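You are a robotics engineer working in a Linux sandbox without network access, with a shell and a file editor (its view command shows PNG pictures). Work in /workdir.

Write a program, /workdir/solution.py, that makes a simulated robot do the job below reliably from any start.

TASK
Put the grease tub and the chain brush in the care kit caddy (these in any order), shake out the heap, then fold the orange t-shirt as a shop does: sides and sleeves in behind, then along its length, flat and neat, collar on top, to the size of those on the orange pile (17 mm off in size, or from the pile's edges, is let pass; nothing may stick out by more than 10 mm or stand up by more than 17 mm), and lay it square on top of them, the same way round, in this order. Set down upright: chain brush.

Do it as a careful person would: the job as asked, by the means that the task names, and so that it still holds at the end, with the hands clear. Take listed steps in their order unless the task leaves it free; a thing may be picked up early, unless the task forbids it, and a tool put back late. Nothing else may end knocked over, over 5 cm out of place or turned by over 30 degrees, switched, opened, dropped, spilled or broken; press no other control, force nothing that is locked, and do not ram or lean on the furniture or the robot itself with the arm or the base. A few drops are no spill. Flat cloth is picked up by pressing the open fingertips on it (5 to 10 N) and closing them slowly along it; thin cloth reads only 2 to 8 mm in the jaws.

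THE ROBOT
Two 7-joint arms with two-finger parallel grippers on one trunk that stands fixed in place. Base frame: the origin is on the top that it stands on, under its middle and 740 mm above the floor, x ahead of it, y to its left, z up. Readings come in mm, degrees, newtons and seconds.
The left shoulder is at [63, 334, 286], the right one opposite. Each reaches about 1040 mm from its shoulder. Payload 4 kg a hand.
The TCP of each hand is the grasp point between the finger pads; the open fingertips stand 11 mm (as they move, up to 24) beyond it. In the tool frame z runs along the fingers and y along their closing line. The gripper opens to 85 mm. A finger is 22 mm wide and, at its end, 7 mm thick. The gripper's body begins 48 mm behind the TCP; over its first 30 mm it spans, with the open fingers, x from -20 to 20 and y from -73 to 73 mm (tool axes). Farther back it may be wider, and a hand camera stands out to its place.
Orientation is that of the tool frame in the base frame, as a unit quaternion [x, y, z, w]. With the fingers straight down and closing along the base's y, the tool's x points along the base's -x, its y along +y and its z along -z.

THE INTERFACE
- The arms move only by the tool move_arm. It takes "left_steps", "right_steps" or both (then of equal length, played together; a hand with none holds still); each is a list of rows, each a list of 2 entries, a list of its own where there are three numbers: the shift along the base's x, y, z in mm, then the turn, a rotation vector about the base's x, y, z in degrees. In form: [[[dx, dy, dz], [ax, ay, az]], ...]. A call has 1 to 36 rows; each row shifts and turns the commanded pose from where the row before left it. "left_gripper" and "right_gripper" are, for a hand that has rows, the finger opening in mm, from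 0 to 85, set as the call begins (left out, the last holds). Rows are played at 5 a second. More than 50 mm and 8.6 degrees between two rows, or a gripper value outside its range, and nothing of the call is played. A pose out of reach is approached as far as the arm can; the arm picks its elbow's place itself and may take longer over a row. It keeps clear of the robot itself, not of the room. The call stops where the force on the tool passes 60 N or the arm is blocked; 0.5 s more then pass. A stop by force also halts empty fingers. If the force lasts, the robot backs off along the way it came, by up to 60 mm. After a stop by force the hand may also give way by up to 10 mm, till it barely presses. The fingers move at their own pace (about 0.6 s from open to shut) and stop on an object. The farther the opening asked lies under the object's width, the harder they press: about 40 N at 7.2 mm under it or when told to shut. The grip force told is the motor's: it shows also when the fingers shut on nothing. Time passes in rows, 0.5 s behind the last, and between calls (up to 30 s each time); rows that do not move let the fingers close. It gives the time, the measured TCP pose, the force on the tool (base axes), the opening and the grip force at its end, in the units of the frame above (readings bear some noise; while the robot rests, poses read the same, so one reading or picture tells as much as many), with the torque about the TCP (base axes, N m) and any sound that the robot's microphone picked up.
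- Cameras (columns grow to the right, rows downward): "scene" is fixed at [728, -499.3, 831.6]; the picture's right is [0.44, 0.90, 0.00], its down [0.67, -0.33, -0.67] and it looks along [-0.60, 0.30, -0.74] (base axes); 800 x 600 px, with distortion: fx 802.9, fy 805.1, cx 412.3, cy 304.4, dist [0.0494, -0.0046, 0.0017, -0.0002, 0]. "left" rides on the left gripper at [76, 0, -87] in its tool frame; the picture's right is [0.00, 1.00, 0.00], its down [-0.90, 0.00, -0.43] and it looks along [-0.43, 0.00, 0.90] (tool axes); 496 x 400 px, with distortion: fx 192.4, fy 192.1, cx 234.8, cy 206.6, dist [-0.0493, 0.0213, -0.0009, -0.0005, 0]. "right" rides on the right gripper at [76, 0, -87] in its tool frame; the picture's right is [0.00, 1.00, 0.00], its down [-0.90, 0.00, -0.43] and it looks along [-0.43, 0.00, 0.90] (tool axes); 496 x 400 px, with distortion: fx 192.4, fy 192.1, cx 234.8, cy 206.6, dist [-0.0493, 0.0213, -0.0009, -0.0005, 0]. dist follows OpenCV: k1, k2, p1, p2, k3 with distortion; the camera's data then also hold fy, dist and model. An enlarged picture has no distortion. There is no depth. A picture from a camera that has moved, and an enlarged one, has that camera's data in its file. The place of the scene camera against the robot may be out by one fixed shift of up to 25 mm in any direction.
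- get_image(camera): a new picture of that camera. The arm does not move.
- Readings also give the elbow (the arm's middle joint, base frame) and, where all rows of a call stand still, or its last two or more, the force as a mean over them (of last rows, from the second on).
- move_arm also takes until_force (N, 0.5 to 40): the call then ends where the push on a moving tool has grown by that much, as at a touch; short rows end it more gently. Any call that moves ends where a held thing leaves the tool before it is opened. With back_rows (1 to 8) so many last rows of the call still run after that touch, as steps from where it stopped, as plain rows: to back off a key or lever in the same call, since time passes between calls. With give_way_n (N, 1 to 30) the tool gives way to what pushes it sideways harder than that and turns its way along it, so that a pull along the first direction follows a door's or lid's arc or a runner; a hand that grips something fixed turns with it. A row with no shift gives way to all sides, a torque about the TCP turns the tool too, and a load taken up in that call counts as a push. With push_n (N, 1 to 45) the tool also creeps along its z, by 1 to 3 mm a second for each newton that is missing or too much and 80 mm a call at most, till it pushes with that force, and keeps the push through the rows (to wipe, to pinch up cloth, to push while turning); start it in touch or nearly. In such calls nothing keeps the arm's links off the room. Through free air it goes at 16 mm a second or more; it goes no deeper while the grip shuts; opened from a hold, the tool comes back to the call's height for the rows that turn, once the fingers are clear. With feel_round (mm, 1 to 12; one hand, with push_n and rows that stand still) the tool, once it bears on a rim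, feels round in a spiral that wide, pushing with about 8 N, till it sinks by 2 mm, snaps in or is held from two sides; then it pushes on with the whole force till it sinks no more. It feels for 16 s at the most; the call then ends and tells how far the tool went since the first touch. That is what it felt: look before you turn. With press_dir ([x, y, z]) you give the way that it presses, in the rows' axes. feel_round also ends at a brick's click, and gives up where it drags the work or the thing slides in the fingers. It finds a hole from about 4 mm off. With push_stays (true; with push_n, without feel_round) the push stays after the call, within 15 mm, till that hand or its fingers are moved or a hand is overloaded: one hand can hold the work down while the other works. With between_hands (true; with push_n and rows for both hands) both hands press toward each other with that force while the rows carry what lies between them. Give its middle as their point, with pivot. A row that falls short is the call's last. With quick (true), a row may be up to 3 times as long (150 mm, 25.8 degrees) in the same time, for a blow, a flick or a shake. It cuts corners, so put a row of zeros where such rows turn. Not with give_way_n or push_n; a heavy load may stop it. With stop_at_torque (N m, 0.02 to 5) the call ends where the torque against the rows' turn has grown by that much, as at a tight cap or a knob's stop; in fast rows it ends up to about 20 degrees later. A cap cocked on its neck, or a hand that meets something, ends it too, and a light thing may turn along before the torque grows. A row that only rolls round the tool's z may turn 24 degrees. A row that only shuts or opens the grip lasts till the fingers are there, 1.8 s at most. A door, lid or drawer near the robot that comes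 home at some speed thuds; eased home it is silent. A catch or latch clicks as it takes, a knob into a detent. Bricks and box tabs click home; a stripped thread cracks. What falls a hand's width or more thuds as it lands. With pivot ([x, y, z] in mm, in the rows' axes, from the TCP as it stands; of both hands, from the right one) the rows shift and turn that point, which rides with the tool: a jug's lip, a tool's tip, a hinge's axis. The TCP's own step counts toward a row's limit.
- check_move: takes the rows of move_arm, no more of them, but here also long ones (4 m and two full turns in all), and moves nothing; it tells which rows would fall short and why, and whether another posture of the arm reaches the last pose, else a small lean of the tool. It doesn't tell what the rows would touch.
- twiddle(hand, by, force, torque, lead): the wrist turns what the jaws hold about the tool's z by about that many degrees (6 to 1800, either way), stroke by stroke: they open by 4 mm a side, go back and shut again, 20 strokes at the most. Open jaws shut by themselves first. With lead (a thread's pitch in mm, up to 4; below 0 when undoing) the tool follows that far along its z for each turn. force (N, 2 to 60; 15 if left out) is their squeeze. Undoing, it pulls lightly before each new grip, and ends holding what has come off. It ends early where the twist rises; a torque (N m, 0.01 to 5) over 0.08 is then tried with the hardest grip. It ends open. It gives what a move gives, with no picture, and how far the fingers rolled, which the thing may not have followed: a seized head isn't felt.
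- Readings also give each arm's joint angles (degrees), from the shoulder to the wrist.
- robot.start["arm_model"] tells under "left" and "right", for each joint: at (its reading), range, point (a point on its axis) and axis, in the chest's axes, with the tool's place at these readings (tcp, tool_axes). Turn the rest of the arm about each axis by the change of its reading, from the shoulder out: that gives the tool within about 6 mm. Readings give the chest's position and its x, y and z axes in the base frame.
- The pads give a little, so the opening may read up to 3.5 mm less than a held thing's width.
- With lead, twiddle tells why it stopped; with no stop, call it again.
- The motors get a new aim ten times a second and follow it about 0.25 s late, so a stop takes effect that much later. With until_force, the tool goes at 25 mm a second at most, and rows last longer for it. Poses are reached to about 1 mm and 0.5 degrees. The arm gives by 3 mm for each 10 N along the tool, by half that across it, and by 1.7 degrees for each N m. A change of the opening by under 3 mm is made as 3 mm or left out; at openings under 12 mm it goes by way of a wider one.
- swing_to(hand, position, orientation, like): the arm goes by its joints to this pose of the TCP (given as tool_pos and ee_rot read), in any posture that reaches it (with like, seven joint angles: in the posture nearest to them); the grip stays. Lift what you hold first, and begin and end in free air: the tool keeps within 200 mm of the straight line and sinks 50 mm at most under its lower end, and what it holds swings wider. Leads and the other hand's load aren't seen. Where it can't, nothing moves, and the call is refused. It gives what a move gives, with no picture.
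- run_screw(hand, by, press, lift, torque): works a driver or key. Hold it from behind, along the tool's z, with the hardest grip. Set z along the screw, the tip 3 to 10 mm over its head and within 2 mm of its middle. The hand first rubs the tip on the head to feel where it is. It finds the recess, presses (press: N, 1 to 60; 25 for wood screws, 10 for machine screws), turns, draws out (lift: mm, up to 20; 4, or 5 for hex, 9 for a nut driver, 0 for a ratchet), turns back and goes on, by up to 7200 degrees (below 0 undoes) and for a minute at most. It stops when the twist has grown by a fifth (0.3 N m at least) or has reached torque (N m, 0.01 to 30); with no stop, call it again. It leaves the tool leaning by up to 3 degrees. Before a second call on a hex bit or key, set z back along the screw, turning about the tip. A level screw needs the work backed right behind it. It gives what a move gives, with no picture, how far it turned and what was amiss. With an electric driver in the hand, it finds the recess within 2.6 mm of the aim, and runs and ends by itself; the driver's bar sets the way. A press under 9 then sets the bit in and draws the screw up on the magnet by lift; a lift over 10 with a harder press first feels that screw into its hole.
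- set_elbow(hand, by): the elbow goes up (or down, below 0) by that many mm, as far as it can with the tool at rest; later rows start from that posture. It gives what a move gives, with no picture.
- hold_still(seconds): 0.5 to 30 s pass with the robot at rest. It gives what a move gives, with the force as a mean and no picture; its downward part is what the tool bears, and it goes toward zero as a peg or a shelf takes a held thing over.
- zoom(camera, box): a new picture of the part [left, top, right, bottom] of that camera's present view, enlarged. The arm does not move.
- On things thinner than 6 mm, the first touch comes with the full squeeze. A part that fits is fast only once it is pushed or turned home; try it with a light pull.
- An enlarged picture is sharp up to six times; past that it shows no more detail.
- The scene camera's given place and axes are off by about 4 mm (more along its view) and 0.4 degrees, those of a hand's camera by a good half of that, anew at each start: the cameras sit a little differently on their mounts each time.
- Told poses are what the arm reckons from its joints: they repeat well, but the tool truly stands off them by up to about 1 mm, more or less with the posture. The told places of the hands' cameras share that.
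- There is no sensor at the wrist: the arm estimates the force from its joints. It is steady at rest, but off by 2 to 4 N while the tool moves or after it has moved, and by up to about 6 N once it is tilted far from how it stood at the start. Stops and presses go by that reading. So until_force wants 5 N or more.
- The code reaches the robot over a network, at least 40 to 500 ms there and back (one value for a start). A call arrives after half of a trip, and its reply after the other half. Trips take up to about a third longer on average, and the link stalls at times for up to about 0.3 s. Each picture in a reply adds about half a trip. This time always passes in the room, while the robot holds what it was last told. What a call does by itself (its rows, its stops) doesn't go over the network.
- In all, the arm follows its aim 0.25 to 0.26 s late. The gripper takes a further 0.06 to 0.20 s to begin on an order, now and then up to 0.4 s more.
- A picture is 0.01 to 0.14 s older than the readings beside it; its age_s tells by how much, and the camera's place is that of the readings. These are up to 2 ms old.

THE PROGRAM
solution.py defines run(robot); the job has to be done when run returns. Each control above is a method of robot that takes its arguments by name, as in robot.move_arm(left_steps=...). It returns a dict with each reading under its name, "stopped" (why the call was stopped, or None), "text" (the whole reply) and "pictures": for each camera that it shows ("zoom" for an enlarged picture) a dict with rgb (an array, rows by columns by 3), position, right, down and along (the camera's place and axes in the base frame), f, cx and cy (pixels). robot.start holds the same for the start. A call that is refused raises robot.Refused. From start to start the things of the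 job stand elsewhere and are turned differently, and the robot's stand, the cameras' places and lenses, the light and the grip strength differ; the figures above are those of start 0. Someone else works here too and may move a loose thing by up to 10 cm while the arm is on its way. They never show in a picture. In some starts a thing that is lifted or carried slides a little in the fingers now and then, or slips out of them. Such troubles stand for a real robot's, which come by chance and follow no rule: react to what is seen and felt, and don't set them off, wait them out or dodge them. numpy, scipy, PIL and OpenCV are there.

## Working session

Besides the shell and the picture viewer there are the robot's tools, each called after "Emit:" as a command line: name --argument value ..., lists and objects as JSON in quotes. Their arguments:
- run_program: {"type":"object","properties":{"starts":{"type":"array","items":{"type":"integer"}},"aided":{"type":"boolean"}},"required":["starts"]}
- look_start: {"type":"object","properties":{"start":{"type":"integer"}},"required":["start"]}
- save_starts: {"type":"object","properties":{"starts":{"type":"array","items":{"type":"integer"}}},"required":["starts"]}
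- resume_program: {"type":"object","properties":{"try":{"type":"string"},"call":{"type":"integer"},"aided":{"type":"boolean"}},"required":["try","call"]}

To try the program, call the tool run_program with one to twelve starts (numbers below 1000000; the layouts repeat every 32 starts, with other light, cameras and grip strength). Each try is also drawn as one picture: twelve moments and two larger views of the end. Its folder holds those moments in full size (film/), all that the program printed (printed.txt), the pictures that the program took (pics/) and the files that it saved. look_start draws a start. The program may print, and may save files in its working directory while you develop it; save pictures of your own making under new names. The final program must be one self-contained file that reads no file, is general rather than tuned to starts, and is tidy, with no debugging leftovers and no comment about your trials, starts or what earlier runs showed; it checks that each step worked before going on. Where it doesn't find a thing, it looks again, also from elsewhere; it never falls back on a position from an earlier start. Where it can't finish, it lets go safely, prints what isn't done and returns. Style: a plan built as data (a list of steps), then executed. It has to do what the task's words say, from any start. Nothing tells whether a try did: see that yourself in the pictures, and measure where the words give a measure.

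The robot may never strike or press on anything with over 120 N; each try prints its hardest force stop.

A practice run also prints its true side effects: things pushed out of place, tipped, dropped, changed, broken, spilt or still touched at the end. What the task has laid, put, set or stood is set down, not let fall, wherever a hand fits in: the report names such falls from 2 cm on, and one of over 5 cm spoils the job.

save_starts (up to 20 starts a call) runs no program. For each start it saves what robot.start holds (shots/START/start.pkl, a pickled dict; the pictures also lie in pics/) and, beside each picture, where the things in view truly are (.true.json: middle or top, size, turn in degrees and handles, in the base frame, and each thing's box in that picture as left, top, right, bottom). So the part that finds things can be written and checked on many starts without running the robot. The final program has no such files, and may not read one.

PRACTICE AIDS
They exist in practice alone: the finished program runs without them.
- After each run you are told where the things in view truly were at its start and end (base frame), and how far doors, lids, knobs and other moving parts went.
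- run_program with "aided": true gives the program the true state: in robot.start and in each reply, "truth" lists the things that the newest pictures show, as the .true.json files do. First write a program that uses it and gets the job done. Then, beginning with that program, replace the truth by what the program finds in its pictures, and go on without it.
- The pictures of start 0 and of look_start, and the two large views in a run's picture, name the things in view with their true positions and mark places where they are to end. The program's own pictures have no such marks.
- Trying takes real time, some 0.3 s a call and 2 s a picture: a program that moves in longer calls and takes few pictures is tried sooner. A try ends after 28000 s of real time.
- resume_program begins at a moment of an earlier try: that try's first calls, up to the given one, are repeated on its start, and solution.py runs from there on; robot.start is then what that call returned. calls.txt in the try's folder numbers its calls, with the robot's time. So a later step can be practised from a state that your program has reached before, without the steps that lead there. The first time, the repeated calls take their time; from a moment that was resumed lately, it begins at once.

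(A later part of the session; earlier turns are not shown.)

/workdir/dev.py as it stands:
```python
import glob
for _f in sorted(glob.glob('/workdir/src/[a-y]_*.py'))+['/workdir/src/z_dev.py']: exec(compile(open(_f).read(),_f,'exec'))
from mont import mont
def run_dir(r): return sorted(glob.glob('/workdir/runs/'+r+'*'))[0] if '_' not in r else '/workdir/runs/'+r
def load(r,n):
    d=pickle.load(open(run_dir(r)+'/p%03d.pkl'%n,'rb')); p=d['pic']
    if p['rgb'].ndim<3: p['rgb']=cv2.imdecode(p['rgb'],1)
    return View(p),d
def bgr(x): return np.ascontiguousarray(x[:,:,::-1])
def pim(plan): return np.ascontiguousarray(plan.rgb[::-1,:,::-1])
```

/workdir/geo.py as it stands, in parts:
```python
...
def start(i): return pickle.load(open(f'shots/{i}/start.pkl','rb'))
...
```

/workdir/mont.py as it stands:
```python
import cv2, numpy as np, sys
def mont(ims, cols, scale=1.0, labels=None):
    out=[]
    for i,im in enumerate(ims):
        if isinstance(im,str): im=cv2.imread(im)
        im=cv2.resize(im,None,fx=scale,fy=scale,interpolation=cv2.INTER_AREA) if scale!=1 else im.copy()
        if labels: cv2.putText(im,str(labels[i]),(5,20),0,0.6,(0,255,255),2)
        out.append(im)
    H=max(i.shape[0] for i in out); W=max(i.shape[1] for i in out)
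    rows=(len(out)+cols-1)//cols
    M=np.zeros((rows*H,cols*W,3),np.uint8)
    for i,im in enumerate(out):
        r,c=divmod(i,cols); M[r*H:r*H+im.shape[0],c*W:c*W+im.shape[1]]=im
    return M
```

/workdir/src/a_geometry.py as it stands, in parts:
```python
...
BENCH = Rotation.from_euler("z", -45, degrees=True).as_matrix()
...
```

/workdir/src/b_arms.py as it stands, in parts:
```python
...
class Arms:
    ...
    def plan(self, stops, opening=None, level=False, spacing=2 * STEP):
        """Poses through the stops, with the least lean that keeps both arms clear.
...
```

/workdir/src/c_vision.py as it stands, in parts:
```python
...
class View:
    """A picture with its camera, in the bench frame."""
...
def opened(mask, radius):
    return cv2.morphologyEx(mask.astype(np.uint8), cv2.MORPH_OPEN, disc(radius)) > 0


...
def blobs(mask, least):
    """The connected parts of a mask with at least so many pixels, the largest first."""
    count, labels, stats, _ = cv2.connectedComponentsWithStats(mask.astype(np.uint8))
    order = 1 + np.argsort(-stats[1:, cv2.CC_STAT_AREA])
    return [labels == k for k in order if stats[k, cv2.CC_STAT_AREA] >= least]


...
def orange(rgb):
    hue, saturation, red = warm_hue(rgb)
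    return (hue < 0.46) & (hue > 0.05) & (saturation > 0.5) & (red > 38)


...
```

Emit:
run_program --starts '[0,1,2,4,7,10,18,29]' --aided true

```text
start 0: the program ran to its end; ended at 94 s after 38 calls; force stops 0; side effects: none; picture: runs/015_start0/film.png
truly, at the start (base frame, mm): grease tub middle [244.0, -254.0, 19.0], turned -53.0 degrees; care kit caddy top [268.0, -436.0, 4.0], turned -45.0 degrees; chain brush middle [182.0, -317.0, 18.0], turned -50.0 degrees; orange t-shirt middle [267.0, 55.0, 22.0], its own corners (two of the hem, then the upper outer ends) [[224.0, 89.0, 3.0], [274.0, 54.0, 2.0], [227.0, -3.0, 1.0], [350.0, 146.0, 2.0]], the middle of its top edge [320.0, 30.0, 2.0], 22% lying open; yellow polishing cloth middle [482.0, -190.0, 16.0], its own corners [[506.0, -205.0, 1.0], [440.0, -266.0, 1.0], [548.0, -249.0, 48.0], [583.0, -112.0, 1.0]], 27% lying open; care kit caddy middle [299.0, -405.0, 11.0], turned -45.0 degrees; wash bottle middle [329.0, -170.0, 49.0], turned -45.0 degrees; oil bottle middle [285.0, -214.0, 44.0], turned -45.0 degrees; bottle cap middle [142.0, -357.0, 10.0], turned -45.0 degrees; bottle cap middle [108.0, -391.0, 10.0], turned -45.0 degrees
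truly, at the end (base frame, mm): grease tub middle [244.0, -254.0, 19.0], turned -53.0 degrees; care kit caddy top [268.0, -436.0, 4.0], turned -45.0 degrees; chain brush middle [182.0, -317.0, 18.0], turned -50.0 degrees; orange t-shirt middle [191.0, 2.0, 8.0], its own corners (two of the hem, then the upper outer ends) [[-13.0, 140.0, 11.0], [167.0, 182.0, 2.0], [347.0, -12.0, 1.0], [82.0, -163.0, 25.0]], the middle of its top edge [281.0, -165.0, 2.0], 78% lying open; care kit caddy middle [299.0, -405.0, 11.0], turned -45.0 degrees; bottle cap middle [142.0, -357.0, 10.0], turned -45.0 degrees; oil bottle middle [285.0, -214.0, 44.0], turned -45.0 degrees; bottle cap middle [108.0, -391.0, 10.0], turned -45.0 degrees; wash bottle middle [329.0, -170.0, 49.0], turned -45.0 degrees; yellow polishing cloth middle [482.0, -190.0, 16.0], its own corners [[506.0, -205.0, 1.0], [440.0, -266.0, 1.0], [548.0, -249.0, 48.0], [583.0, -112.0, 1.0]], 27% lying open

start 1: the program ran to its end; ended at 98 s after 38 calls; force stops 0; side effects: none; picture: runs/015_start1/film.png
truly, at the start (base frame, mm): grease tub middle [354.0, -359.0, 19.0], turned -55.0 degrees; care kit caddy top [375.0, -542.0, 4.0], turned -45.0 degrees; chain brush middle [296.0, -424.0, 18.0], turned -60.0 degrees; orange t-shirt middle [402.0, -88.0, 22.0], its own corners (two of the hem, then the upper outer ends) [[354.0, -59.0, 3.0], [409.0, -89.0, 2.0], [368.0, -150.0, 1.0], [473.0, 12.0, 2.0]], the middle of its top edge [457.0, -107.0, 2.0], 22% lying open; care kit caddy middle [405.0, -511.0, 11.0], turned -45.0 degrees; oil bottle middle [391.0, -320.0, 44.0], turned -45.0 degrees; bottle cap middle [248.0, -463.0, 10.0], turned -45.0 degrees; wash bottle middle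 [435.0, -276.0, 49.0], turned -45.0 degrees; bottle cap middle [214.0, -497.0, 10.0], turned -45.0 degrees; yellow polishing cloth middle [588.0, -296.0, 16.0], its own corners [[612.0, -311.0, 1.0], [546.0, -372.0, 1.0], [654.0, -355.0, 48.0], [689.0, -218.0, 1.0]], 27% lying open
truly, at the end (base frame, mm): grease tub middle [354.0, -359.0, 19.0], turned -55.0 degrees; care kit caddy top [375.0, -542.0, 4.0], turned -45.0 degrees; chain brush middle [296.0, -424.0, 18.0], turned -60.0 degrees; orange t-shirt middle [179.0, 17.0, 8.0], its own corners (two of the hem, then the upper outer ends) [[-3.0, 151.0, 22.0], [141.0, 171.0, 1.0], [353.0, 3.0, 3.0], [63.0, -163.0, 24.0]], the middle of its top edge [267.0, -146.0, 4.0], 75% lying open; bottle cap middle [248.0, -463.0, 10.0], turned -45.0 degrees; oil bottle middle [391.0, -320.0, 44.0], turned -45.0 degrees; bottle cap middle [214.0, -497.0, 10.0], turned -45.0 degrees; wash bottle middle [435.0, -276.0, 49.0], turned -45.0 degrees; care kit caddy middle [405.0, -511.0, 11.0], turned -45.0 degrees

start 2: the program ran to its end; ended at 93 s after 38 calls; force stops 0; side effects: none; picture: runs/015_start2/film.png
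truly, at the start (base frame, mm): grease tub middle [289.0, -304.0, 19.0], turned -46.0 degrees; care kit caddy top [304.0, -471.0, 4.0], turned -45.0 degrees; chain brush middle [212.0, -334.0, 18.0], turned -53.0 degrees; orange t-shirt middle [325.0, 12.0, 22.0], its own corners (two of the hem, then the upper outer ends) [[270.0, 20.0, 3.0], [331.0, 15.0, 2.0], [319.0, -58.0, 1.0], [350.0, 133.0, 2.0]], the middle of its top edge [382.0, 17.0, 2.0], 22% lying open; care kit caddy middle [334.0, -441.0, 11.0], turned -45.0 degrees; wash bottle middle [364.0, -206.0, 49.0], turned -45.0 degrees; yellow polishing cloth middle [517.0, -226.0, 16.0], its own corners [[541.0, -240.0, 1.0], [475.0, -301.0, 1.0], [583.0, -285.0, 48.0], [618.0, -148.0, 1.0]], 27% lying open; oil bottle middle [320.0, -250.0, 44.0], turned -45.0 degrees; bottle cap middle [177.0, -392.0, 10.0], turned -45.0 degrees
truly, at the end (base frame, mm): grease tub middle [289.0, -304.0, 19.0], turned -46.0 degrees; care kit caddy top [304.0, -471.0, 4.0], turned -45.0 degrees; chain brush middle [212.0, -334.0, 18.0], turned -53.0 degrees; orange t-shirt middle [196.0, -3.0, 7.0], its own corners (two of the hem, then the upper outer ends) [[10.0, 151.0, 5.0], [172.0, 192.0, 2.0], [372.0, -17.0, 1.0], [81.0, -163.0, 24.0]], the middle of its top edge [273.0, -178.0, 4.0], 81% lying open; bottle cap middle [177.0, -392.0, 10.0], turned -45.0 degrees; care kit caddy middle [334.0, -441.0, 11.0], turned -45.0 degrees; oil bottle middle [320.0, -250.0, 44.0], turned -45.0 degrees; bottle cap middle [144.0, -426.0, 10.0], turned -45.0 degrees; wash bottle middle [364.0, -206.0, 49.0], turned -45.0 degrees; yellow polishing cloth middle [517.0, -226.0, 16.0], its own corners [[541.0, -240.0, 1.0],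 [475.0, -301.0, 1.0], [583.0, -285.0, 48.0], [618.0, -148.0, 1.0]], 27% lying open

start 4: the program ran to its end; ended at 94 s after 38 calls; force stops 0; side effects: none; picture: runs/015_start4/film.png
truly, at the start (base frame, mm): grease tub middle [284.0, -301.0, 19.0], turned -38.0 degrees; care kit caddy top [304.0, -471.0, 4.0], turned -45.0 degrees; chain brush middle [210.0, -347.0, 18.0], turned -47.0 degrees; orange t-shirt middle [338.0, 0.0, 22.0], its own corners (two of the hem, then the upper outer ends) [[293.0, 32.0, 3.0], [346.0, 0.0, 2.0], [302.0, -59.0, 1.0], [416.0, 96.0, 2.0]], the middle of its top edge [392.0, -21.0, 2.0], 22% lying open; care kit caddy middle [334.0, -441.0, 11.0], turned -45.0 degrees; wash bottle middle [364.0, -206.0, 49.0], turned -45.0 degrees; yellow polishing cloth middle [517.0, -226.0, 16.0], its own corners [[541.0, -240.0, 1.0], [475.0, -301.0, 1.0], [583.0, -285.0, 48.0], [618.0, -148.0, 1.0]], 27% lying open; oil bottle middle [320.0, -250.0, 44.0], turned -45.0 degrees
truly, at the end (base frame, mm): grease tub middle [284.0, -301.0, 19.0], turned -38.0 degrees; care kit caddy top [304.0, -471.0, 4.0], turned -45.0 degrees; chain brush middle [210.0, -347.0, 18.0], turned -47.0 degrees; orange t-shirt middle [178.0, 24.0, 8.0], its own corners (two of the hem, then the upper outer ends) [[-24.0, 155.0, 13.0], [150.0, 180.0, 2.0], [348.0, 26.0, 1.0], [70.0, -164.0, 21.0]], the middle of its top edge [275.0, -136.0, 3.0], 77% lying open; bottle cap middle [177.0, -392.0, 10.0], turned -45.0 degrees; care kit caddy middle [334.0, -441.0, 11.0], turned -45.0 degrees; oil bottle middle [320.0, -250.0, 44.0], turned -45.0 degrees; bottle cap middle [144.0, -426.0, 10.0], turned -45.0 degrees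; wash bottle middle [364.0, -206.0, 49.0], turned -45.0 degrees; yellow polishing cloth middle [517.0, -226.0, 16.0], its own corners [[541.0, -240.0, 1.0], [475.0, -301.0, 1.0], [583.0, -285.0, 48.0], [618.0, -148.0, 1.0]], 27% lying open

start 7: the program ran to its end; ended at 99 s after 38 calls; force stops 0; side effects: none; picture: runs/015_start7/film.png
truly, at the start (base frame, mm): grease tub middle [277.0, -294.0, 19.0], turned -50.0 degrees; care kit caddy top [304.0, -471.0, 4.0], turned -45.0 degrees; chain brush middle [234.0, -350.0, 18.0], turned -46.0 degrees; orange t-shirt middle [399.0, -14.0, 22.0], its own corners (two of the hem, then the upper outer ends) [[343.0, -14.0, 3.0], [405.0, -11.0, 2.0], [403.0, -84.0, 1.0], [407.0, 109.0, 2.0]], the middle of its top edge [455.0, -1.0, 2.0], 22% lying open; care kit caddy middle [335.0, -440.0, 11.0], turned -45.0 degrees; wash bottle middle [364.0, -206.0, 49.0], turned -45.0 degrees; yellow polishing cloth middle [517.0, -225.0, 16.0], its own corners [[541.0, -240.0, 1.0], [476.0, -301.0, 1.0], [583.0, -285.0, 48.0], [618.0, -147.0, 1.0]], 27% lying open; oil bottle middle [320.0, -250.0, 44.0], turned -45.0 degrees; bottle cap middle [178.0, -392.0, 10.0], turned -45.0 degrees; bottle cap middle [144.0, -426.0, 10.0], turned -45.0 degrees
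truly, at the end (base frame, mm): grease tub middle [277.0, -294.0, 19.0], turned -50.0 degrees; care kit caddy top [304.0, -471.0, 4.0], turned -45.0 degrees; chain brush middle [234.0, -350.0, 18.0], turned -46.0 degrees; orange t-shirt middle [196.0, -5.0, 7.0], its own corners (two of the hem, then the upper outer ends) [[5.0, 148.0, 7.0], [209.0, 224.0, 2.0], [371.0, -18.0, 1.0], [76.0, -169.0, 23.0]], the middle of its top edge [274.0, -176.0, 4.0], 81% lying open; bottle cap middle [178.0, -392.0, 10.0], turned -45.0 degrees; care kit caddy middle [335.0, -440.0, 11.0], turned -45.0 degrees; oil bottle middle [320.0, -250.0, 44.0], turned -45.0 degrees; bottle cap middle [144.0, -426.0, 10.0], turned -45.0 degrees; wash bottle middle [364.0, -206.0, 49.0], turned -45.0 degrees; yellow polishing cloth middle [517.0, -225.0, 16.0], its own corners [[541.0, -240.0, 1.0], [476.0, -301.0, 1.0], [583.0, -285.0, 48.0], [618.0, -147.0, 1.0]], 27% lying open

start 10: the program crashed; ended at 90 s after 33 calls; force stops 1, the hardest at 61 N; side effects: club pile is still touched; club tee is still touched; picture: runs/015_start10/film.png
truly, at the start (base frame, mm): grease tub middle [361.0, -369.0, 19.0], turned -28.0 degrees; care kit caddy top [375.0, -542.0, 4.0], turned -45.0 degrees; chain brush middle [288.0, -403.0, 18.0], turned -48.0 degrees; orange t-shirt middle [384.0, -83.0, 22.0], its own corners (two of the hem, then the upper outer ends) [[332.0, -63.0, 3.0], [391.0, -82.0, 2.0], [362.0, -150.0, 1.0], [436.0, 28.0, 2.0]], the middle of its top edge [441.0, -92.0, 2.0], 22% lying open; care kit caddy middle [405.0, -511.0, 11.0], turned -45.0 degrees; wash bottle middle [435.0, -276.0, 49.0], turned -45.0 degrees; bottle cap middle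 [248.0, -463.0, 10.0], turned -45.0 degrees; bottle cap middle [214.0, -497.0, 10.0], turned -45.0 degrees; oil bottle middle [391.0, -320.0, 44.0], turned -45.0 degrees; yellow polishing cloth middle [588.0, -296.0, 16.0], its own corners [[612.0, -311.0, 1.0], [546.0, -372.0, 1.0], [654.0, -355.0, 48.0], [689.0, -218.0, 1.0]], 27% lying open
truly, at the end (base frame, mm): grease tub middle [361.0, -369.0, 19.0], turned -28.0 degrees; care kit caddy top [375.0, -542.0, 4.0], turned -45.0 degrees; chain brush middle [288.0, -403.0, 18.0], turned -48.0 degrees; orange t-shirt middle [181.0, 10.0, 10.0], its own corners (two of the hem, then the upper outer ends) [[17.0, 155.0, 27.0], [164.0, 195.0, 2.0], [341.0, -12.0, 1.0], [87.0, -162.0, 19.0]], the middle of its top edge [275.0, -153.0, 4.0], 72% lying open; folded orange t-shirt middle [-129.0, 148.0, 31.0], turned -52.0 degrees; folded orange t-shirt middle [-143.0, 147.0, 47.0], turned -53.0 degrees; folded orange t-shirt middle [-135.0, 147.0, 10.0], turned -54.0 degrees; oil bottle middle [391.0, -320.0, 44.0], turned -45.0 degrees; bottle cap middle [248.0, -463.0, 10.0], turned -45.0 degrees; bottle cap middle [214.0, -497.0, 10.0], turned -45.0 degrees; wash bottle middle [435.0, -276.0, 49.0], turned -45.0 degrees
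Traceback (most recent call last):
  File "solution.py", line 614, in run
    side(arms, tip - 14 * out, out, variant, bottle)
    ~~~~^^^^^^^^^^^^^^^^^^^^^^^^^^^^^^^^^^^^^^^^^^^^
  File "solution.py", line 655, in side
    arms.travel({"left": [[130, 395, 520 - tilt / 2, 0], [130, 395, 480 - tilt / 2, 0], [20, 290, 220, -15], [*(end + [20, 30]), 50, -30], [*end, 10, -30]],
    ~~~~~~~~~~~^^^^^^^^^^^^^^^^^^^^^^^^^^^^^^^^^^^^^^^^^^^^^^^^^^^^^^^^^^^^^^^^^^^^^^^^^^^^^^^^^^^^^^^^^^^^^^^^^^^^^^^^^^^^^^^^^^^^^^^^^^^^^^^^^^^^^^^^^^^^^
  File "solution.py", line 280, in travel
    self.go(self.plan(stops, grip, spacing=2 * step), step=step, grip=grip)
    ~~~~~~~^^^^^^^^^^^^^^^^^^^^^^^^^^^^^^^^^^^^^^^^^^^^^^^^^^^^^^^^^^^^^^^^
  File "solution.py", line 325, in go
    raise Trouble(reply["stopped"] or "a pose was out of reach")
<run_path>.Trouble: stopped in row 28 (left hand): the force on the tool passed its limit at 61 N (the readings are from after the stop); the commanded pose is now the measured one

start 18: the program ran to its end; ended at 104 s after 38 calls; force stops 0; side effects: none; picture: runs/015_start18/film.png
truly, at the start (base frame, mm): grease tub middle [323.0, -334.0, 19.0], turned -40.0 degrees; care kit caddy top [339.0, -507.0, 4.0], turned -45.0 degrees; chain brush middle [261.0, -370.0, 18.0], turned -47.0 degrees; orange t-shirt middle [352.0, -18.0, 22.0], its own corners (two of the hem, then the upper outer ends) [[296.0, -20.0, 3.0], [358.0, -14.0, 2.0], [358.0, -88.0, 1.0], [355.0, 105.0, 2.0]], the middle of its top edge [408.0, -3.0, 2.0], 22% lying open; care kit caddy middle [370.0, -476.0, 11.0], turned -45.0 degrees; oil bottle middle [356.0, -285.0, 44.0], turned -45.0 degrees; wash bottle middle [400.0, -241.0, 49.0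], turned -45.0 degrees; yellow polishing cloth middle [553.0, -261.0, 16.0], its own corners [[577.0, -275.0, 1.0], [511.0, -337.0, 1.0], [618.0, -320.0, 48.0], [653.0, -183.0, 1.0]], 27% lying open; bottle cap middle [213.0, -428.0, 10.0], turned -45.0 degrees; bottle cap middle [179.0, -462.0, 10.0], turned -45.0 degrees
truly, at the end (base frame, mm): grease tub middle [323.0, -334.0, 19.0], turned -40.0 degrees; care kit caddy top [339.0, -507.0, 4.0], turned -45.0 degrees; chain brush middle [261.0, -370.0, 18.0], turned -47.0 degrees; orange t-shirt middle [194.0, 24.0, 8.0], its own corners (two of the hem, then the upper outer ends) [[-28.0, 143.0, 11.0], [201.0, 225.0, 2.0], [445.0, 38.0, 5.0], [58.0, -153.0, 17.0]], the middle of its top edge [293.0, -126.0, 11.0], 79% lying open; bottle cap middle [213.0, -428.0, 10.0], turned -45.0 degrees; oil bottle middle [356.0, -285.0, 44.0], turned -45.0 degrees; bottle cap middle [179.0, -462.0, 10.0], turned -45.0 degrees; care kit caddy middle [370.0, -476.0, 11.0], turned -45.0 degrees; wash bottle middle [400.0, -241.0, 49.0], turned -45.0 degrees; yellow polishing cloth middle [553.0, -261.0, 16.0], its own corners [[577.0, -275.0, 1.0], [511.0, -337.0, 1.0], [618.0, -320.0, 48.0], [653.0, -183.0, 1.0]], 27% lying open

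start 29: the program ran to its end; ended at 108 s after 38 calls; force stops 0; side effects: none; picture: runs/015_start29/film.png
truly, at the start (base frame, mm): grease tub middle [285.0, -303.0, 19.0], turned -41.0 degrees; care kit caddy top [304.0, -471.0, 4.0], turned -45.0 degrees; chain brush middle [206.0, -336.0, 18.0], turned -121.0 degrees; orange t-shirt middle [354.0, 29.0, 22.0], its own corners (two of the hem, then the upper outer ends) [[303.0, 51.0, 3.0], [361.0, 29.0, 2.0], [329.0, -37.0, 1.0], [411.0, 138.0, 2.0]], the middle of its top edge [411.0, 18.0, 2.0], 22% lying open; care kit caddy middle [334.0, -441.0, 11.0], turned -45.0 degrees; wash bottle middle [364.0, -206.0, 49.0], turned -45.0 degrees; yellow polishing cloth middle [517.0, -226.0, 16.0], its own corners [[541.0, -240.0, 1.0], [475.0, -301.0, 1.0], [583.0, -285.0, 48.0], [618.0, -148.0, 1.0]], 27% lying open; oil bottle middle [320.0, -250.0, 44.0], turned -45.0 degrees; bottle cap middle [177.0, -392.0, 10.0], turned -45.0 degrees; bottle cap middle [144.0, -426.0, 10.0], turned -45.0 degrees
truly, at the end (base frame, mm): grease tub middle [285.0, -303.0, 19.0], turned -41.0 degrees; care kit caddy top [304.0, -471.0, 4.0], turned -45.0 degrees; chain brush middle [206.0, -336.0, 18.0], turned -121.0 degrees; orange t-shirt middle [180.0, 28.0, 8.0], its own corners (two of the hem, then the upper outer ends) [[-20.0, 161.0, 10.0], [178.0, 204.0, 2.0], [358.0, 26.0, 6.0], [72.0, -156.0, 12.0]], the middle of its top edge [264.0, -136.0, 4.0], 75% lying open; bottle cap middle [177.0, -392.0, 10.0], turned -45.0 degrees; care kit caddy middle [334.0, -441.0, 11.0], turned -45.0 degrees; oil bottle middle [320.0, -250.0, 44.0], turned -45.0 degrees; bottle cap middle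 [144.0, -426.0, 10.0], turned -45.0 degrees; wash bottle middle [364.0, -206.0, 49.0], turned -45.0 degrees; yellow polishing cloth middle [517.0, -226.0, 16.0], its own corners [[541.0, -240.0, 1.0], [475.0, -301.0, 1.0], [583.0, -285.0, 48.0], [618.0, -148.0, 1.0]], 27% lying open
```

```bash
cd /workdir && cat > tops.py <<'EOF'
"montage of the last (or n-th) hand pictures of a run, as plans with the true corners"
from dev import *
import sys,os
run=sys.argv[1]; n=int(sys.argv[2]); lo=eval(sys.argv[3]) if len(sys.argv)>3 else (-200,-150); hi=eval(sys.argv[4]) if len(sys.argv)>4 else (480,450)
sc=float(sys.argv[5]) if len(sys.argv)>5 else 1.7
ims=[];lab=[]
for d in sorted(glob.glob('runs/%s_*'%run)):
    fs=sorted(glob.glob(d+'/p0*.pkl'))
    k=n if n>0 else len(fs)+1+n
    if not os.path.exists(d+'/p%03d.pkl'%k): continue
    v,dd=load(os.path.basename(d),k); p=v.plan(lo,hi,2,sc); im=np.ascontiguousarray(p.rgb[:,:,::-1]); l=d.split('_')[-1][5:]
    for t in dd['truth'] or []:
        if t['name']=='orange t-shirt':
            l+=' %.2f'%t['lies_open']
            for c in t['own_corners']+[t['neck']]:
                c=BENCH.T@c; cv2.circle(im,tuple(np.round((c[:2]-p.low)/sc).astype(int).tolist()),3,(0,255,0),-1)
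    ims.append(np.ascontiguousarray(im[::-1])); lab.append(l)
cv2.imwrite('v/a.png',mont(ims,min(len(ims),int(1650/ims[0].shape[1])),1,lab))
EOF
python3 tops.py 015 12; tail -22 runs/015_start2/log.txt | cut -c1-190; tail -4 runs/015_start10/log.txt | cut -c1-220
```

```text
#23 l 16 r 24 t56.2 [-11, 170, 21, 0, -7, 4] e0.9 F [1, 0, 0] gap 3.3  sw3 q7 -36 
#23 r 16 r 24 t56.2 [434, 201, 186, 0, 0, 0] e1.4 F [1, 1, 0] gap 3.0  sw5 q7 -61 
#24 l  2 r  8 t57.6 [-11, 170, 21, 0, -7, 4] e0.8 F [0, -1, 1] gap 40.3  sw3 q7 -36 
#25 l 17 r 22 t61.8 [270, 388, 249, -90, 9, 15] e0.5 F [-2, -1, -1] gap 40.3  sw0 q7 86 
#26 pic 6 left  [[355, 416, 2], [63, 322, 12], [19, 169, 10], [438, 200, 188], [265, 161, 14]] open 0.54 top 195.0
#27 pic 7 left zoom [[355, 416, 2], [63, 322, 12], [19, 169, 10], [438, 200, 188], [265, 161, 14]] open 0.54 top 195.0
#28 l  9 r 14 t64.6 [346, 404, 5, -122, 12, 21] e1.4 F [-1, -1, 0] gap 40.3  sw-2 q7 85 
#29 l  2 r 29 t70.4 [346, 405, 6, -122, 12, 21] e1.9 F [-1, -2, 4] gap 3.7  sw-2 q7 85 
#30 l 24 r 41 t76.6 [130, 299, 515, 0, 8, 0] e0.9 F [-1, -3, 0] gap 3.3  sw0 q7 5 
#30 r 24 r 41 t76.6 [437, 300, 554, 90, 12, 20] e2.5 F [1, 2, 0] gap 3.0  sw-1 q7 16 
#31 l  6 r 22 t79.6 [130, 299, 515, 0, 8, 0] e0.8 F [-2, -1, 0] gap 3.3 {'quick': True} sw0 q7 5 
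#31 r  6 r 22 t79.6 [438, 301, 554, 90, 12, 21] e1.8 F [0, 0, -1] gap 3.0 {'quick': True} sw-1 q7 16 
#32 pic 8 scene  [[117, 299, 509], [71, 314, 258], [357, 268, 91], [438, 305, 558], [483, 303, 315]] open 0.14 top 565.0
#33 l 28 r 47 t86.9 [-94, 102, 21, -29, 24, 13] e11.6 F [5, 4, 34] gap 3.3  sw0 q7 -117 
#33 r 28 r 47 t86.9 [171, -60, 9, 60, 5, -17] e2.0 F [1, 1, 2] gap 3.0  sw-5 q7 -60 
#34 l  2 r 10 t88.3 [-95, 101, 20, -29, 24, 13] e10.5 F [3, 6, 33] gap 39.2  sw0 q7 -117 
#34 r  2 r 10 t88.3 [171, -61, 10, 60, 5, -18] e1.7 F [1, 0, 2] gap 40.0  sw-5 q7 -60 
#35 l 14 r 13 t92.8 [114, 227, 450, -60, 0, 0] e0.7 F [-1, -2, 0] gap 40.0  sw0 q7 51 
#35 r 14 r 13 t92.8 [479, -100, 299, 30, 0, 0] e1.3 F [0, 0, 0] gap 40.0  sw-26 q7 -18 
#36 pic 9 left  [[-100, 114, 5], [-14, 257, 2], [275, 251, 1], [173, -58, 24], [319, 67, 4]] open 0.81 top 32.0
#37 pic 10 left zoom [[-100, 114, 5], [-14, 257, 2], [275, 251, 1], [173, -58, 24], [319, 67, 4]] open 0.81 top 32.0
#38 pic 11 scene  [[-100, 114, 5], [-14, 257, 2], [275, 251, 1], [173, -58, 24], [319, 67, 4]] open 0.81 top 32.0
#32 pic 8 scene  [[112, 301, 509], [120, 227, 262], [317, 236, 100], [438, 301, 559], [461, 264, 310]] open 0.16 top 565.0
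   > stopped in row 28 (left hand): the force on the tool passed its limit at 61 N (the readings are from after the stop); the commanded pose is now the measured one
#33 l 28 r 46 t89.9 [-86, 111, 35, -29, 25, 15] e28.3 F [-3, -1, 4] gap 4.1  sw2 q7 -114 
#33 r 28 r 46 t89.9 [174, -55, 16, 60, 5, -17] e8.7 F [-1, 0, 0] gap 3.6  sw-6 q7 -62 Traceback (most recent call last):
  File "/workdir/tops.py", line 18, in <module>
    cv2.imwrite('v/a.png',mont(ims,min(len(ims),int(1650/ims[0].shape[1])),1,lab))
                                                         ~~~^^^
IndexError: list index out of range
```

View /workdir/v/a.png

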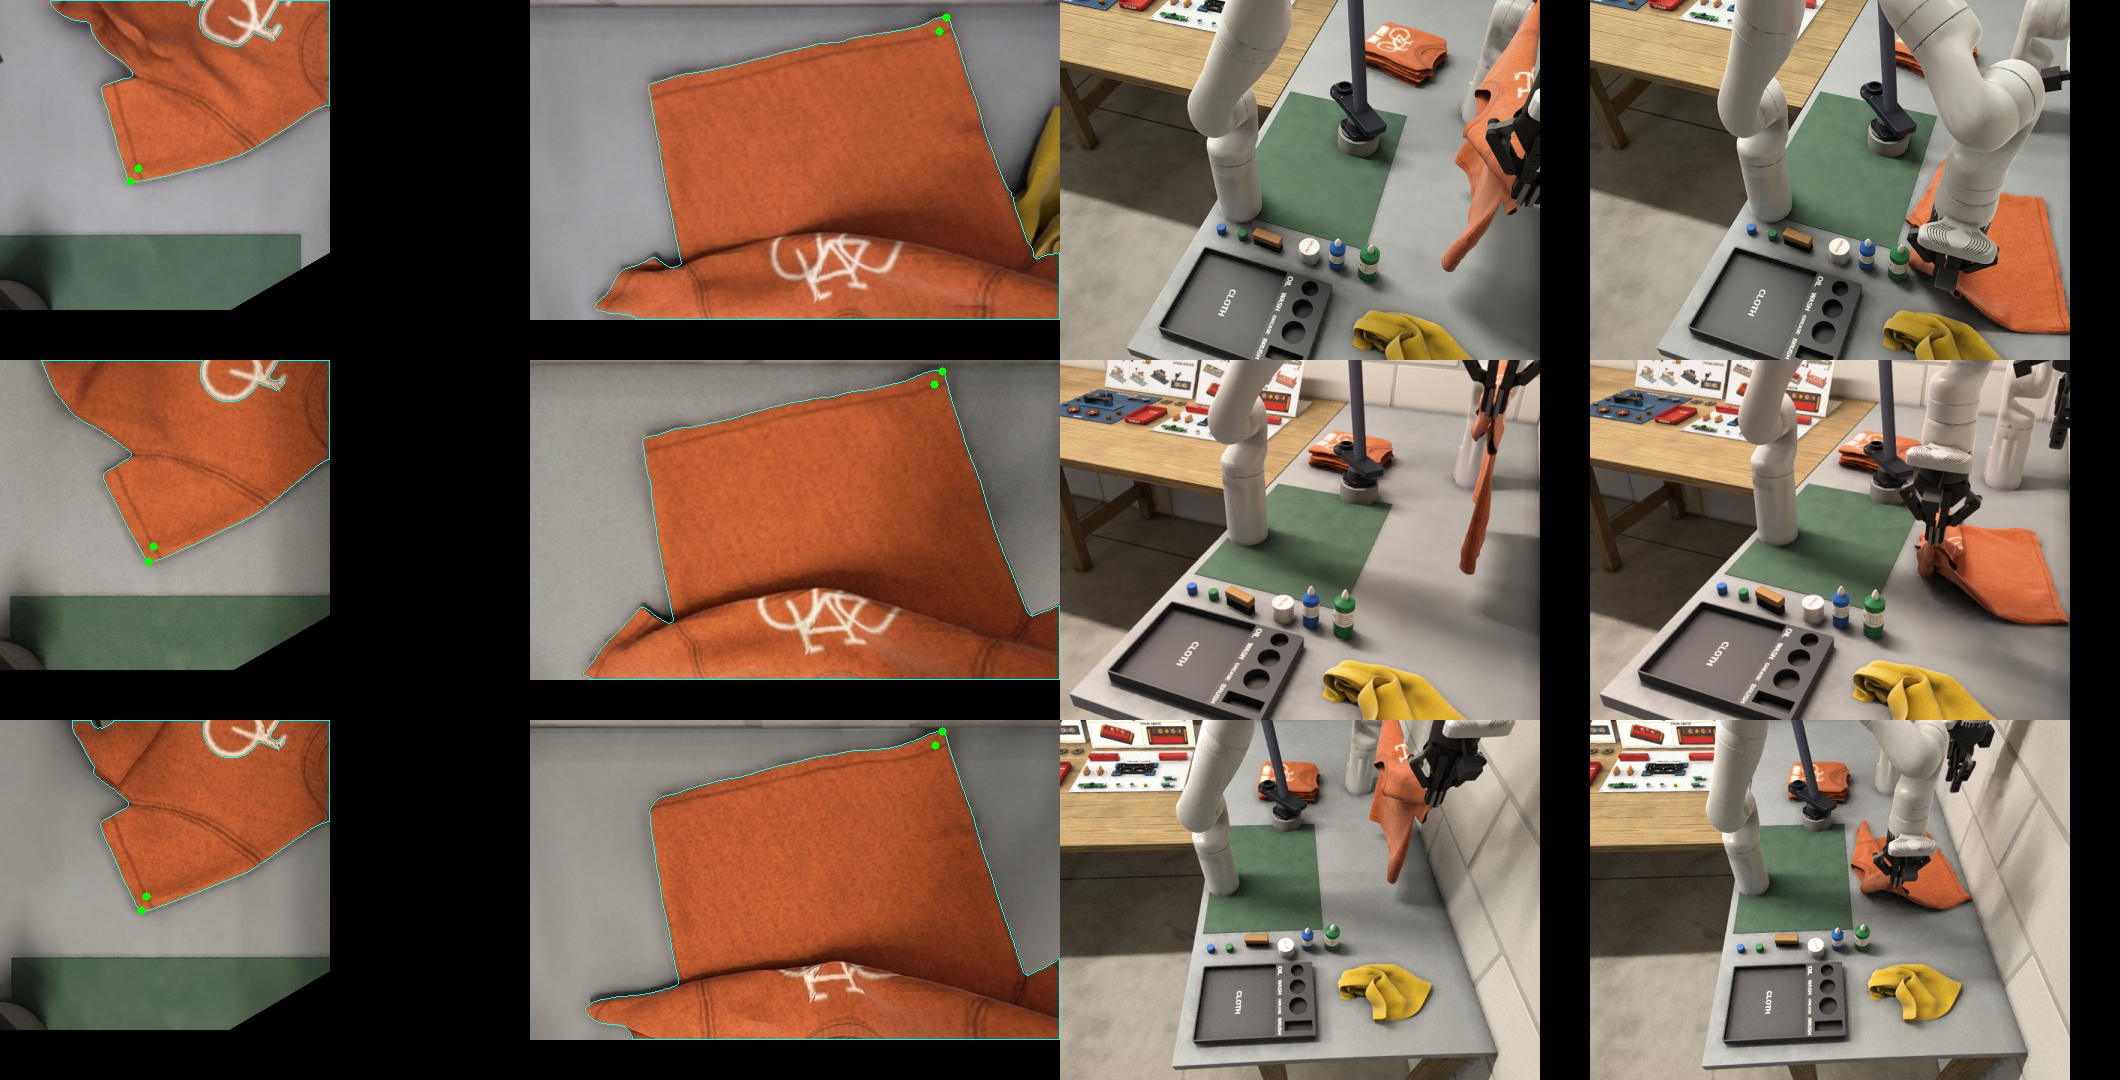

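```bash
cd /workdir && python3 tops.py 015 10; grep -h "variant" runs/015*/log.txt; grep -h "#33" runs/015*/log.txt | cut -c1-150
```

```text
bottle 352.80317395532944 variant 1
bottle 502.70981156687753 variant 1
bottle 502.70981156687753 variant 1
bottle 453.21233688381915 variant 1
bottle 403.0077554195743 variant 1
bottle 403.0077554195743 variant 1
bottle 403.0077554195743 variant 1
bottle 403.0077554195743 variant 1
#33 l 28 r 46 t87.2 [-95, 98, 12, -30, 26, 15] e2.3 F [-1, 1, 0] gap 3.2  sw0 q7 -118 
#33 r 28 r 46 t87.2 [172, -61, 10, 60, 4, -18] e0.8 F [2, 3, 1] gap 3.2  sw-9 q7 -68 
#33 l 28 r 50 t90.3 [-95, 100, 12, -30, 25, 15] e2.2 F [3, 1, 5] gap 3.9  sw2 q7 -121 
#33 r 28 r 50 t90.3 [171, -62, 10, 60, 5, -17] e2.1 F [1, 0, 0] gap 3.7  sw-2 q7 -53 
#33 l 28 r 46 t89.9 [-86, 111, 35, -29, 25, 15] e28.3 F [-3, -1, 4] gap 4.1  sw2 q7 -114 
#33 r 28 r 46 t89.9 [174, -55, 16, 60, 5, -17] e8.7 F [-1, 0, 0] gap 3.6  sw-6 q7 -62 
#33 l 28 r 43 t94.8 [-97, 98, 17, -30, 24, 13] e7.1 F [3, 1, 41] gap 4.4  sw1 q7 -119 
#33 r 28 r 43 t94.8 [171, -61, 10, 60, 5, -17] e1.0 F [-1, -2, 3] gap 2.9  sw-4 q7 -58 
#33 l 28 r 47 t86.9 [-94, 102, 21, -29, 24, 13] e11.6 F [5, 4, 34] gap 3.3  sw0 q7 -117 
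#33 r 28 r 47 t86.9 [171, -60, 9, 60, 5, -17] e2.0 F [1, 1, 2] gap 3.0  sw-5 q7 -60 
#33 l 28 r 44 t98.5 [-95, 100, 11, -30, 26, 15] e0.8 F [0, 1, 1] gap 4.3  sw0 q7 -118 
#33 r 28 r 44 t98.5 [172, -60, 10, 60, 5, -17] e1.3 F [1, 2, 5] gap 1.4  sw-3 q7 -54 
#33 l 28 r 50 t87.2 [-96, 99, 10, -30, 26, 15] e1.3 F [1, 1, 2] gap 4.0  sw1 q7 -120 
#33 r 28 r 50 t87.2 [172, -60, 10, 60, 5, -17] e0.5 F [-1, 3, 0] gap 3.6  sw0 q7 -45 
#33 l 28 r 53 t91.8 [-94, 99, 11, -30, 26, 15] e1.6 F [2, 1, 2] gap 3.3  sw1 q7 -120 
#33 r 28 r 53 t91.8 [171, -61, 9, 60, 5, -17] e1.8 F [0, 0, 4] gap 2.9  sw-13 q7 -80 
```

View /workdir/v/a.png

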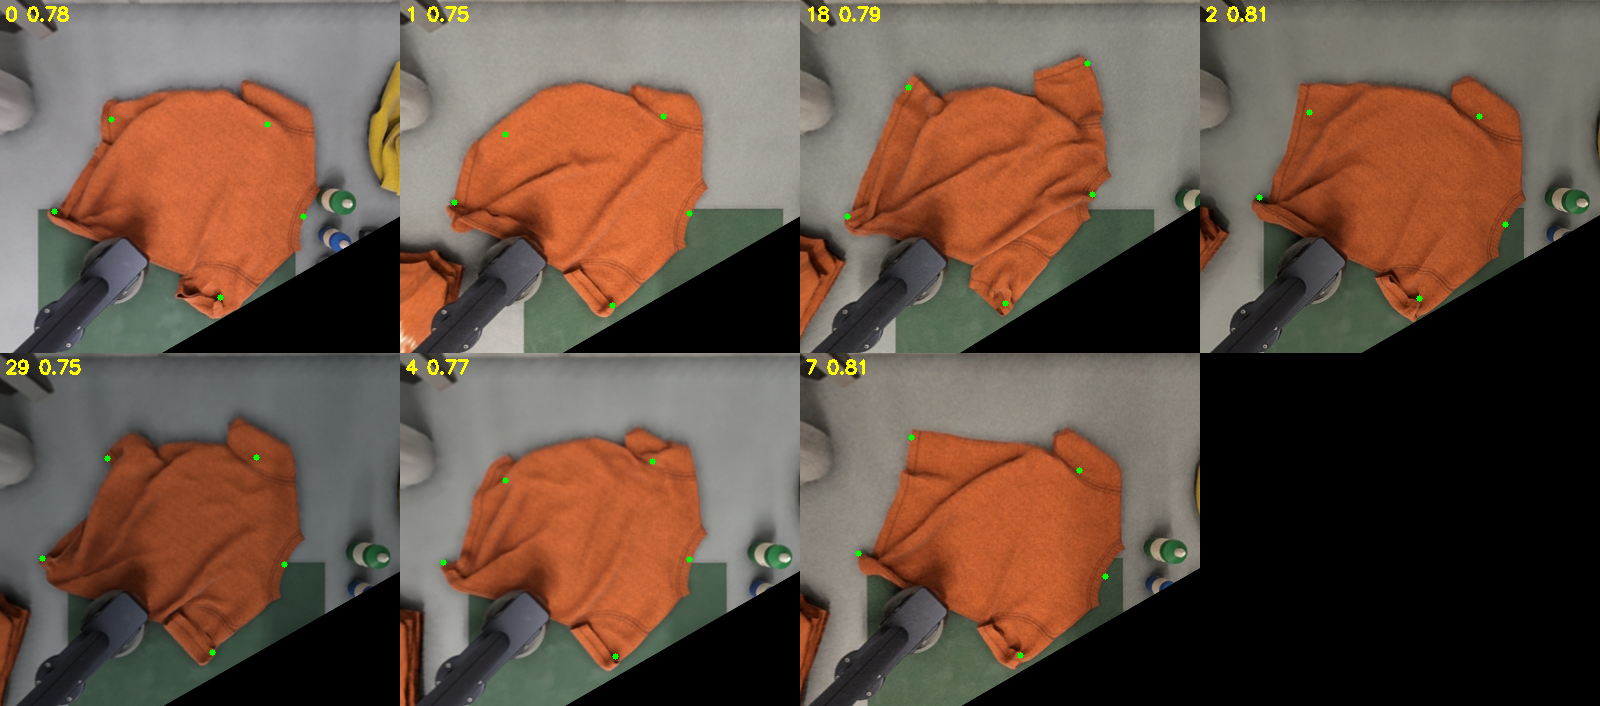

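```bash
cd /workdir && cat > t2.py <<'EOF'
from dev import *
import json
ims=[];lab=[]
for s in range(32):
    st=pickle.load(open('shots/%d/start.pkl'%s,'rb'))
    th=[]
    for c in ('scene','left','right'):
        th+=json.load(open(f'shots/{s}/pics/000_{c}.true.json'))['things']
    cu=[(BENCH.T@t['centre'])[0] for t in th if t['name']=='care kit caddy' and 'centre' in t]
    pl=[(np.round(BENCH.T@t['centre']).tolist(),t['yaw']+45,t['size']) for t in th if 'folded' in t['name']]
    v=View(st['pictures']['scene']); p=v.plan((-600,-250),(-50,250),55,2)
    m=blobs(opened(orange(p.rgb)&p.seen,1),300)
    r=None
    if m:
        pts=p.grid[m[0]]; r=(np.round(pts.min(0)).tolist(),np.round(pts.max(0)).tolist())
    print(s,int(cu[0]) if cu else None,r,pl[:1])
    ims.append(pim(p)); lab.append(s)
cv2.imwrite('v/a.png',mont(ims,8,0.75,lab))
EOF
python3 t2.py
```

```text
0 497 ([-494, -76], [-206, 156]) []
1 647 ([-306, -70], [-112, 40]) []
2 548 ([-358, -112], [-102, 160]) []
3 497 ([-446, -122], [-208, 124]) []
4 548 ([-368, -212], [-124, 30]) []
5 548 ([-364, -24], [-120, 54]) []
6 548 ([-364, 24], [-130, 164]) []
7 548 ([-370, -8], [-130, 74]) []
8 598 ([-300, -142], [-104, 88]) []
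9 548 ([-450, -40], [-120, 126]) []
10 647 ([-308, -18], [-64, 118]) []
11 548 ([-370, -32], [-88, 144]) []
12 548 None []
13 548 ([-270, -194], [-138, -130]) []
14 548 ([-334, -208], [-106, 42]) []
15 548 ([-436, -42], [-170, 72]) []
16 497 ([-386, -54], [-94, 128]) []
17 647 ([-368, -4], [-120, 142]) []
18 598 ([-242, -164], [-122, -110]) []
19 548 ([-374, -136], [-118, -12]) []
20 548 ([-426, -100], [-180, 118]) []
21 548 ([-414, -24], [-192, 90]) []
22 548 ([-438, -86], [-152, 148]) []
23 548 ([-338, -88], [-96, 46]) []
24 548 ([-376, -164], [-130, 114]) []
25 548 ([-384, -182], [-188, 56]) []
26 548 ([-394, -186], [-122, -6]) []
27 647 ([-292, -90], [-58, 76]) []
28 548 ([-372, -10], [-106, 84]) []
29 548 ([-340, -154], [-122, 66]) []
30 548 ([-406, -10], [-164, 98]) []
31 548 ([-432, -88], [-120, 128]) []
```

View /workdir/v/a.png

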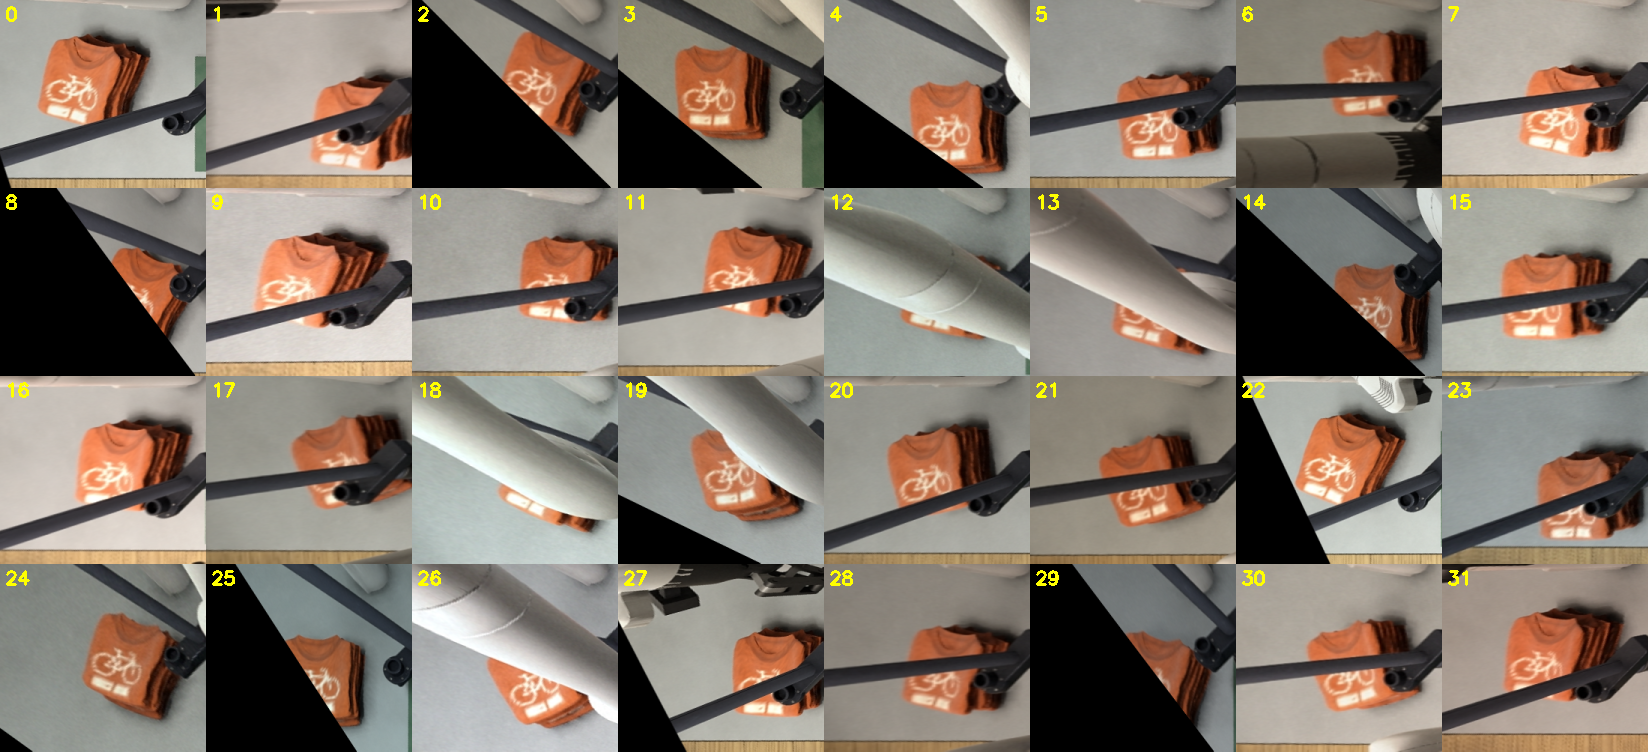

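```bash
cd /workdir && cat > pics.py <<'EOF'
"montage of pictures: run:n run:n ..."
from dev import *
import sys
ims=[];lab=[]
sc=float(sys.argv[1])
for a in sys.argv[2:]:
    r,n=a.split(':')
    for d in sorted(glob.glob('runs/'+r+('' if 'start' in r else '_*'))):
        for k in n.split(','):
            try: im=bgr(load(d[5:],int(k))[0].rgb)
            except FileNotFoundError: continue
            f=sc*min(800/im.shape[1],600/im.shape[0]); ims.append(cv2.resize(im,None,fx=f,fy=f,interpolation=cv2.INTER_AREA)); lab.append(d[5:]+':'+k)
cv2.imwrite('v/a.png',mont(ims,min(len(ims),int(1650/(800*sc))),1,lab))
EOF
python3 pics.py 0.5 015:8
```

```text
(no output)
```

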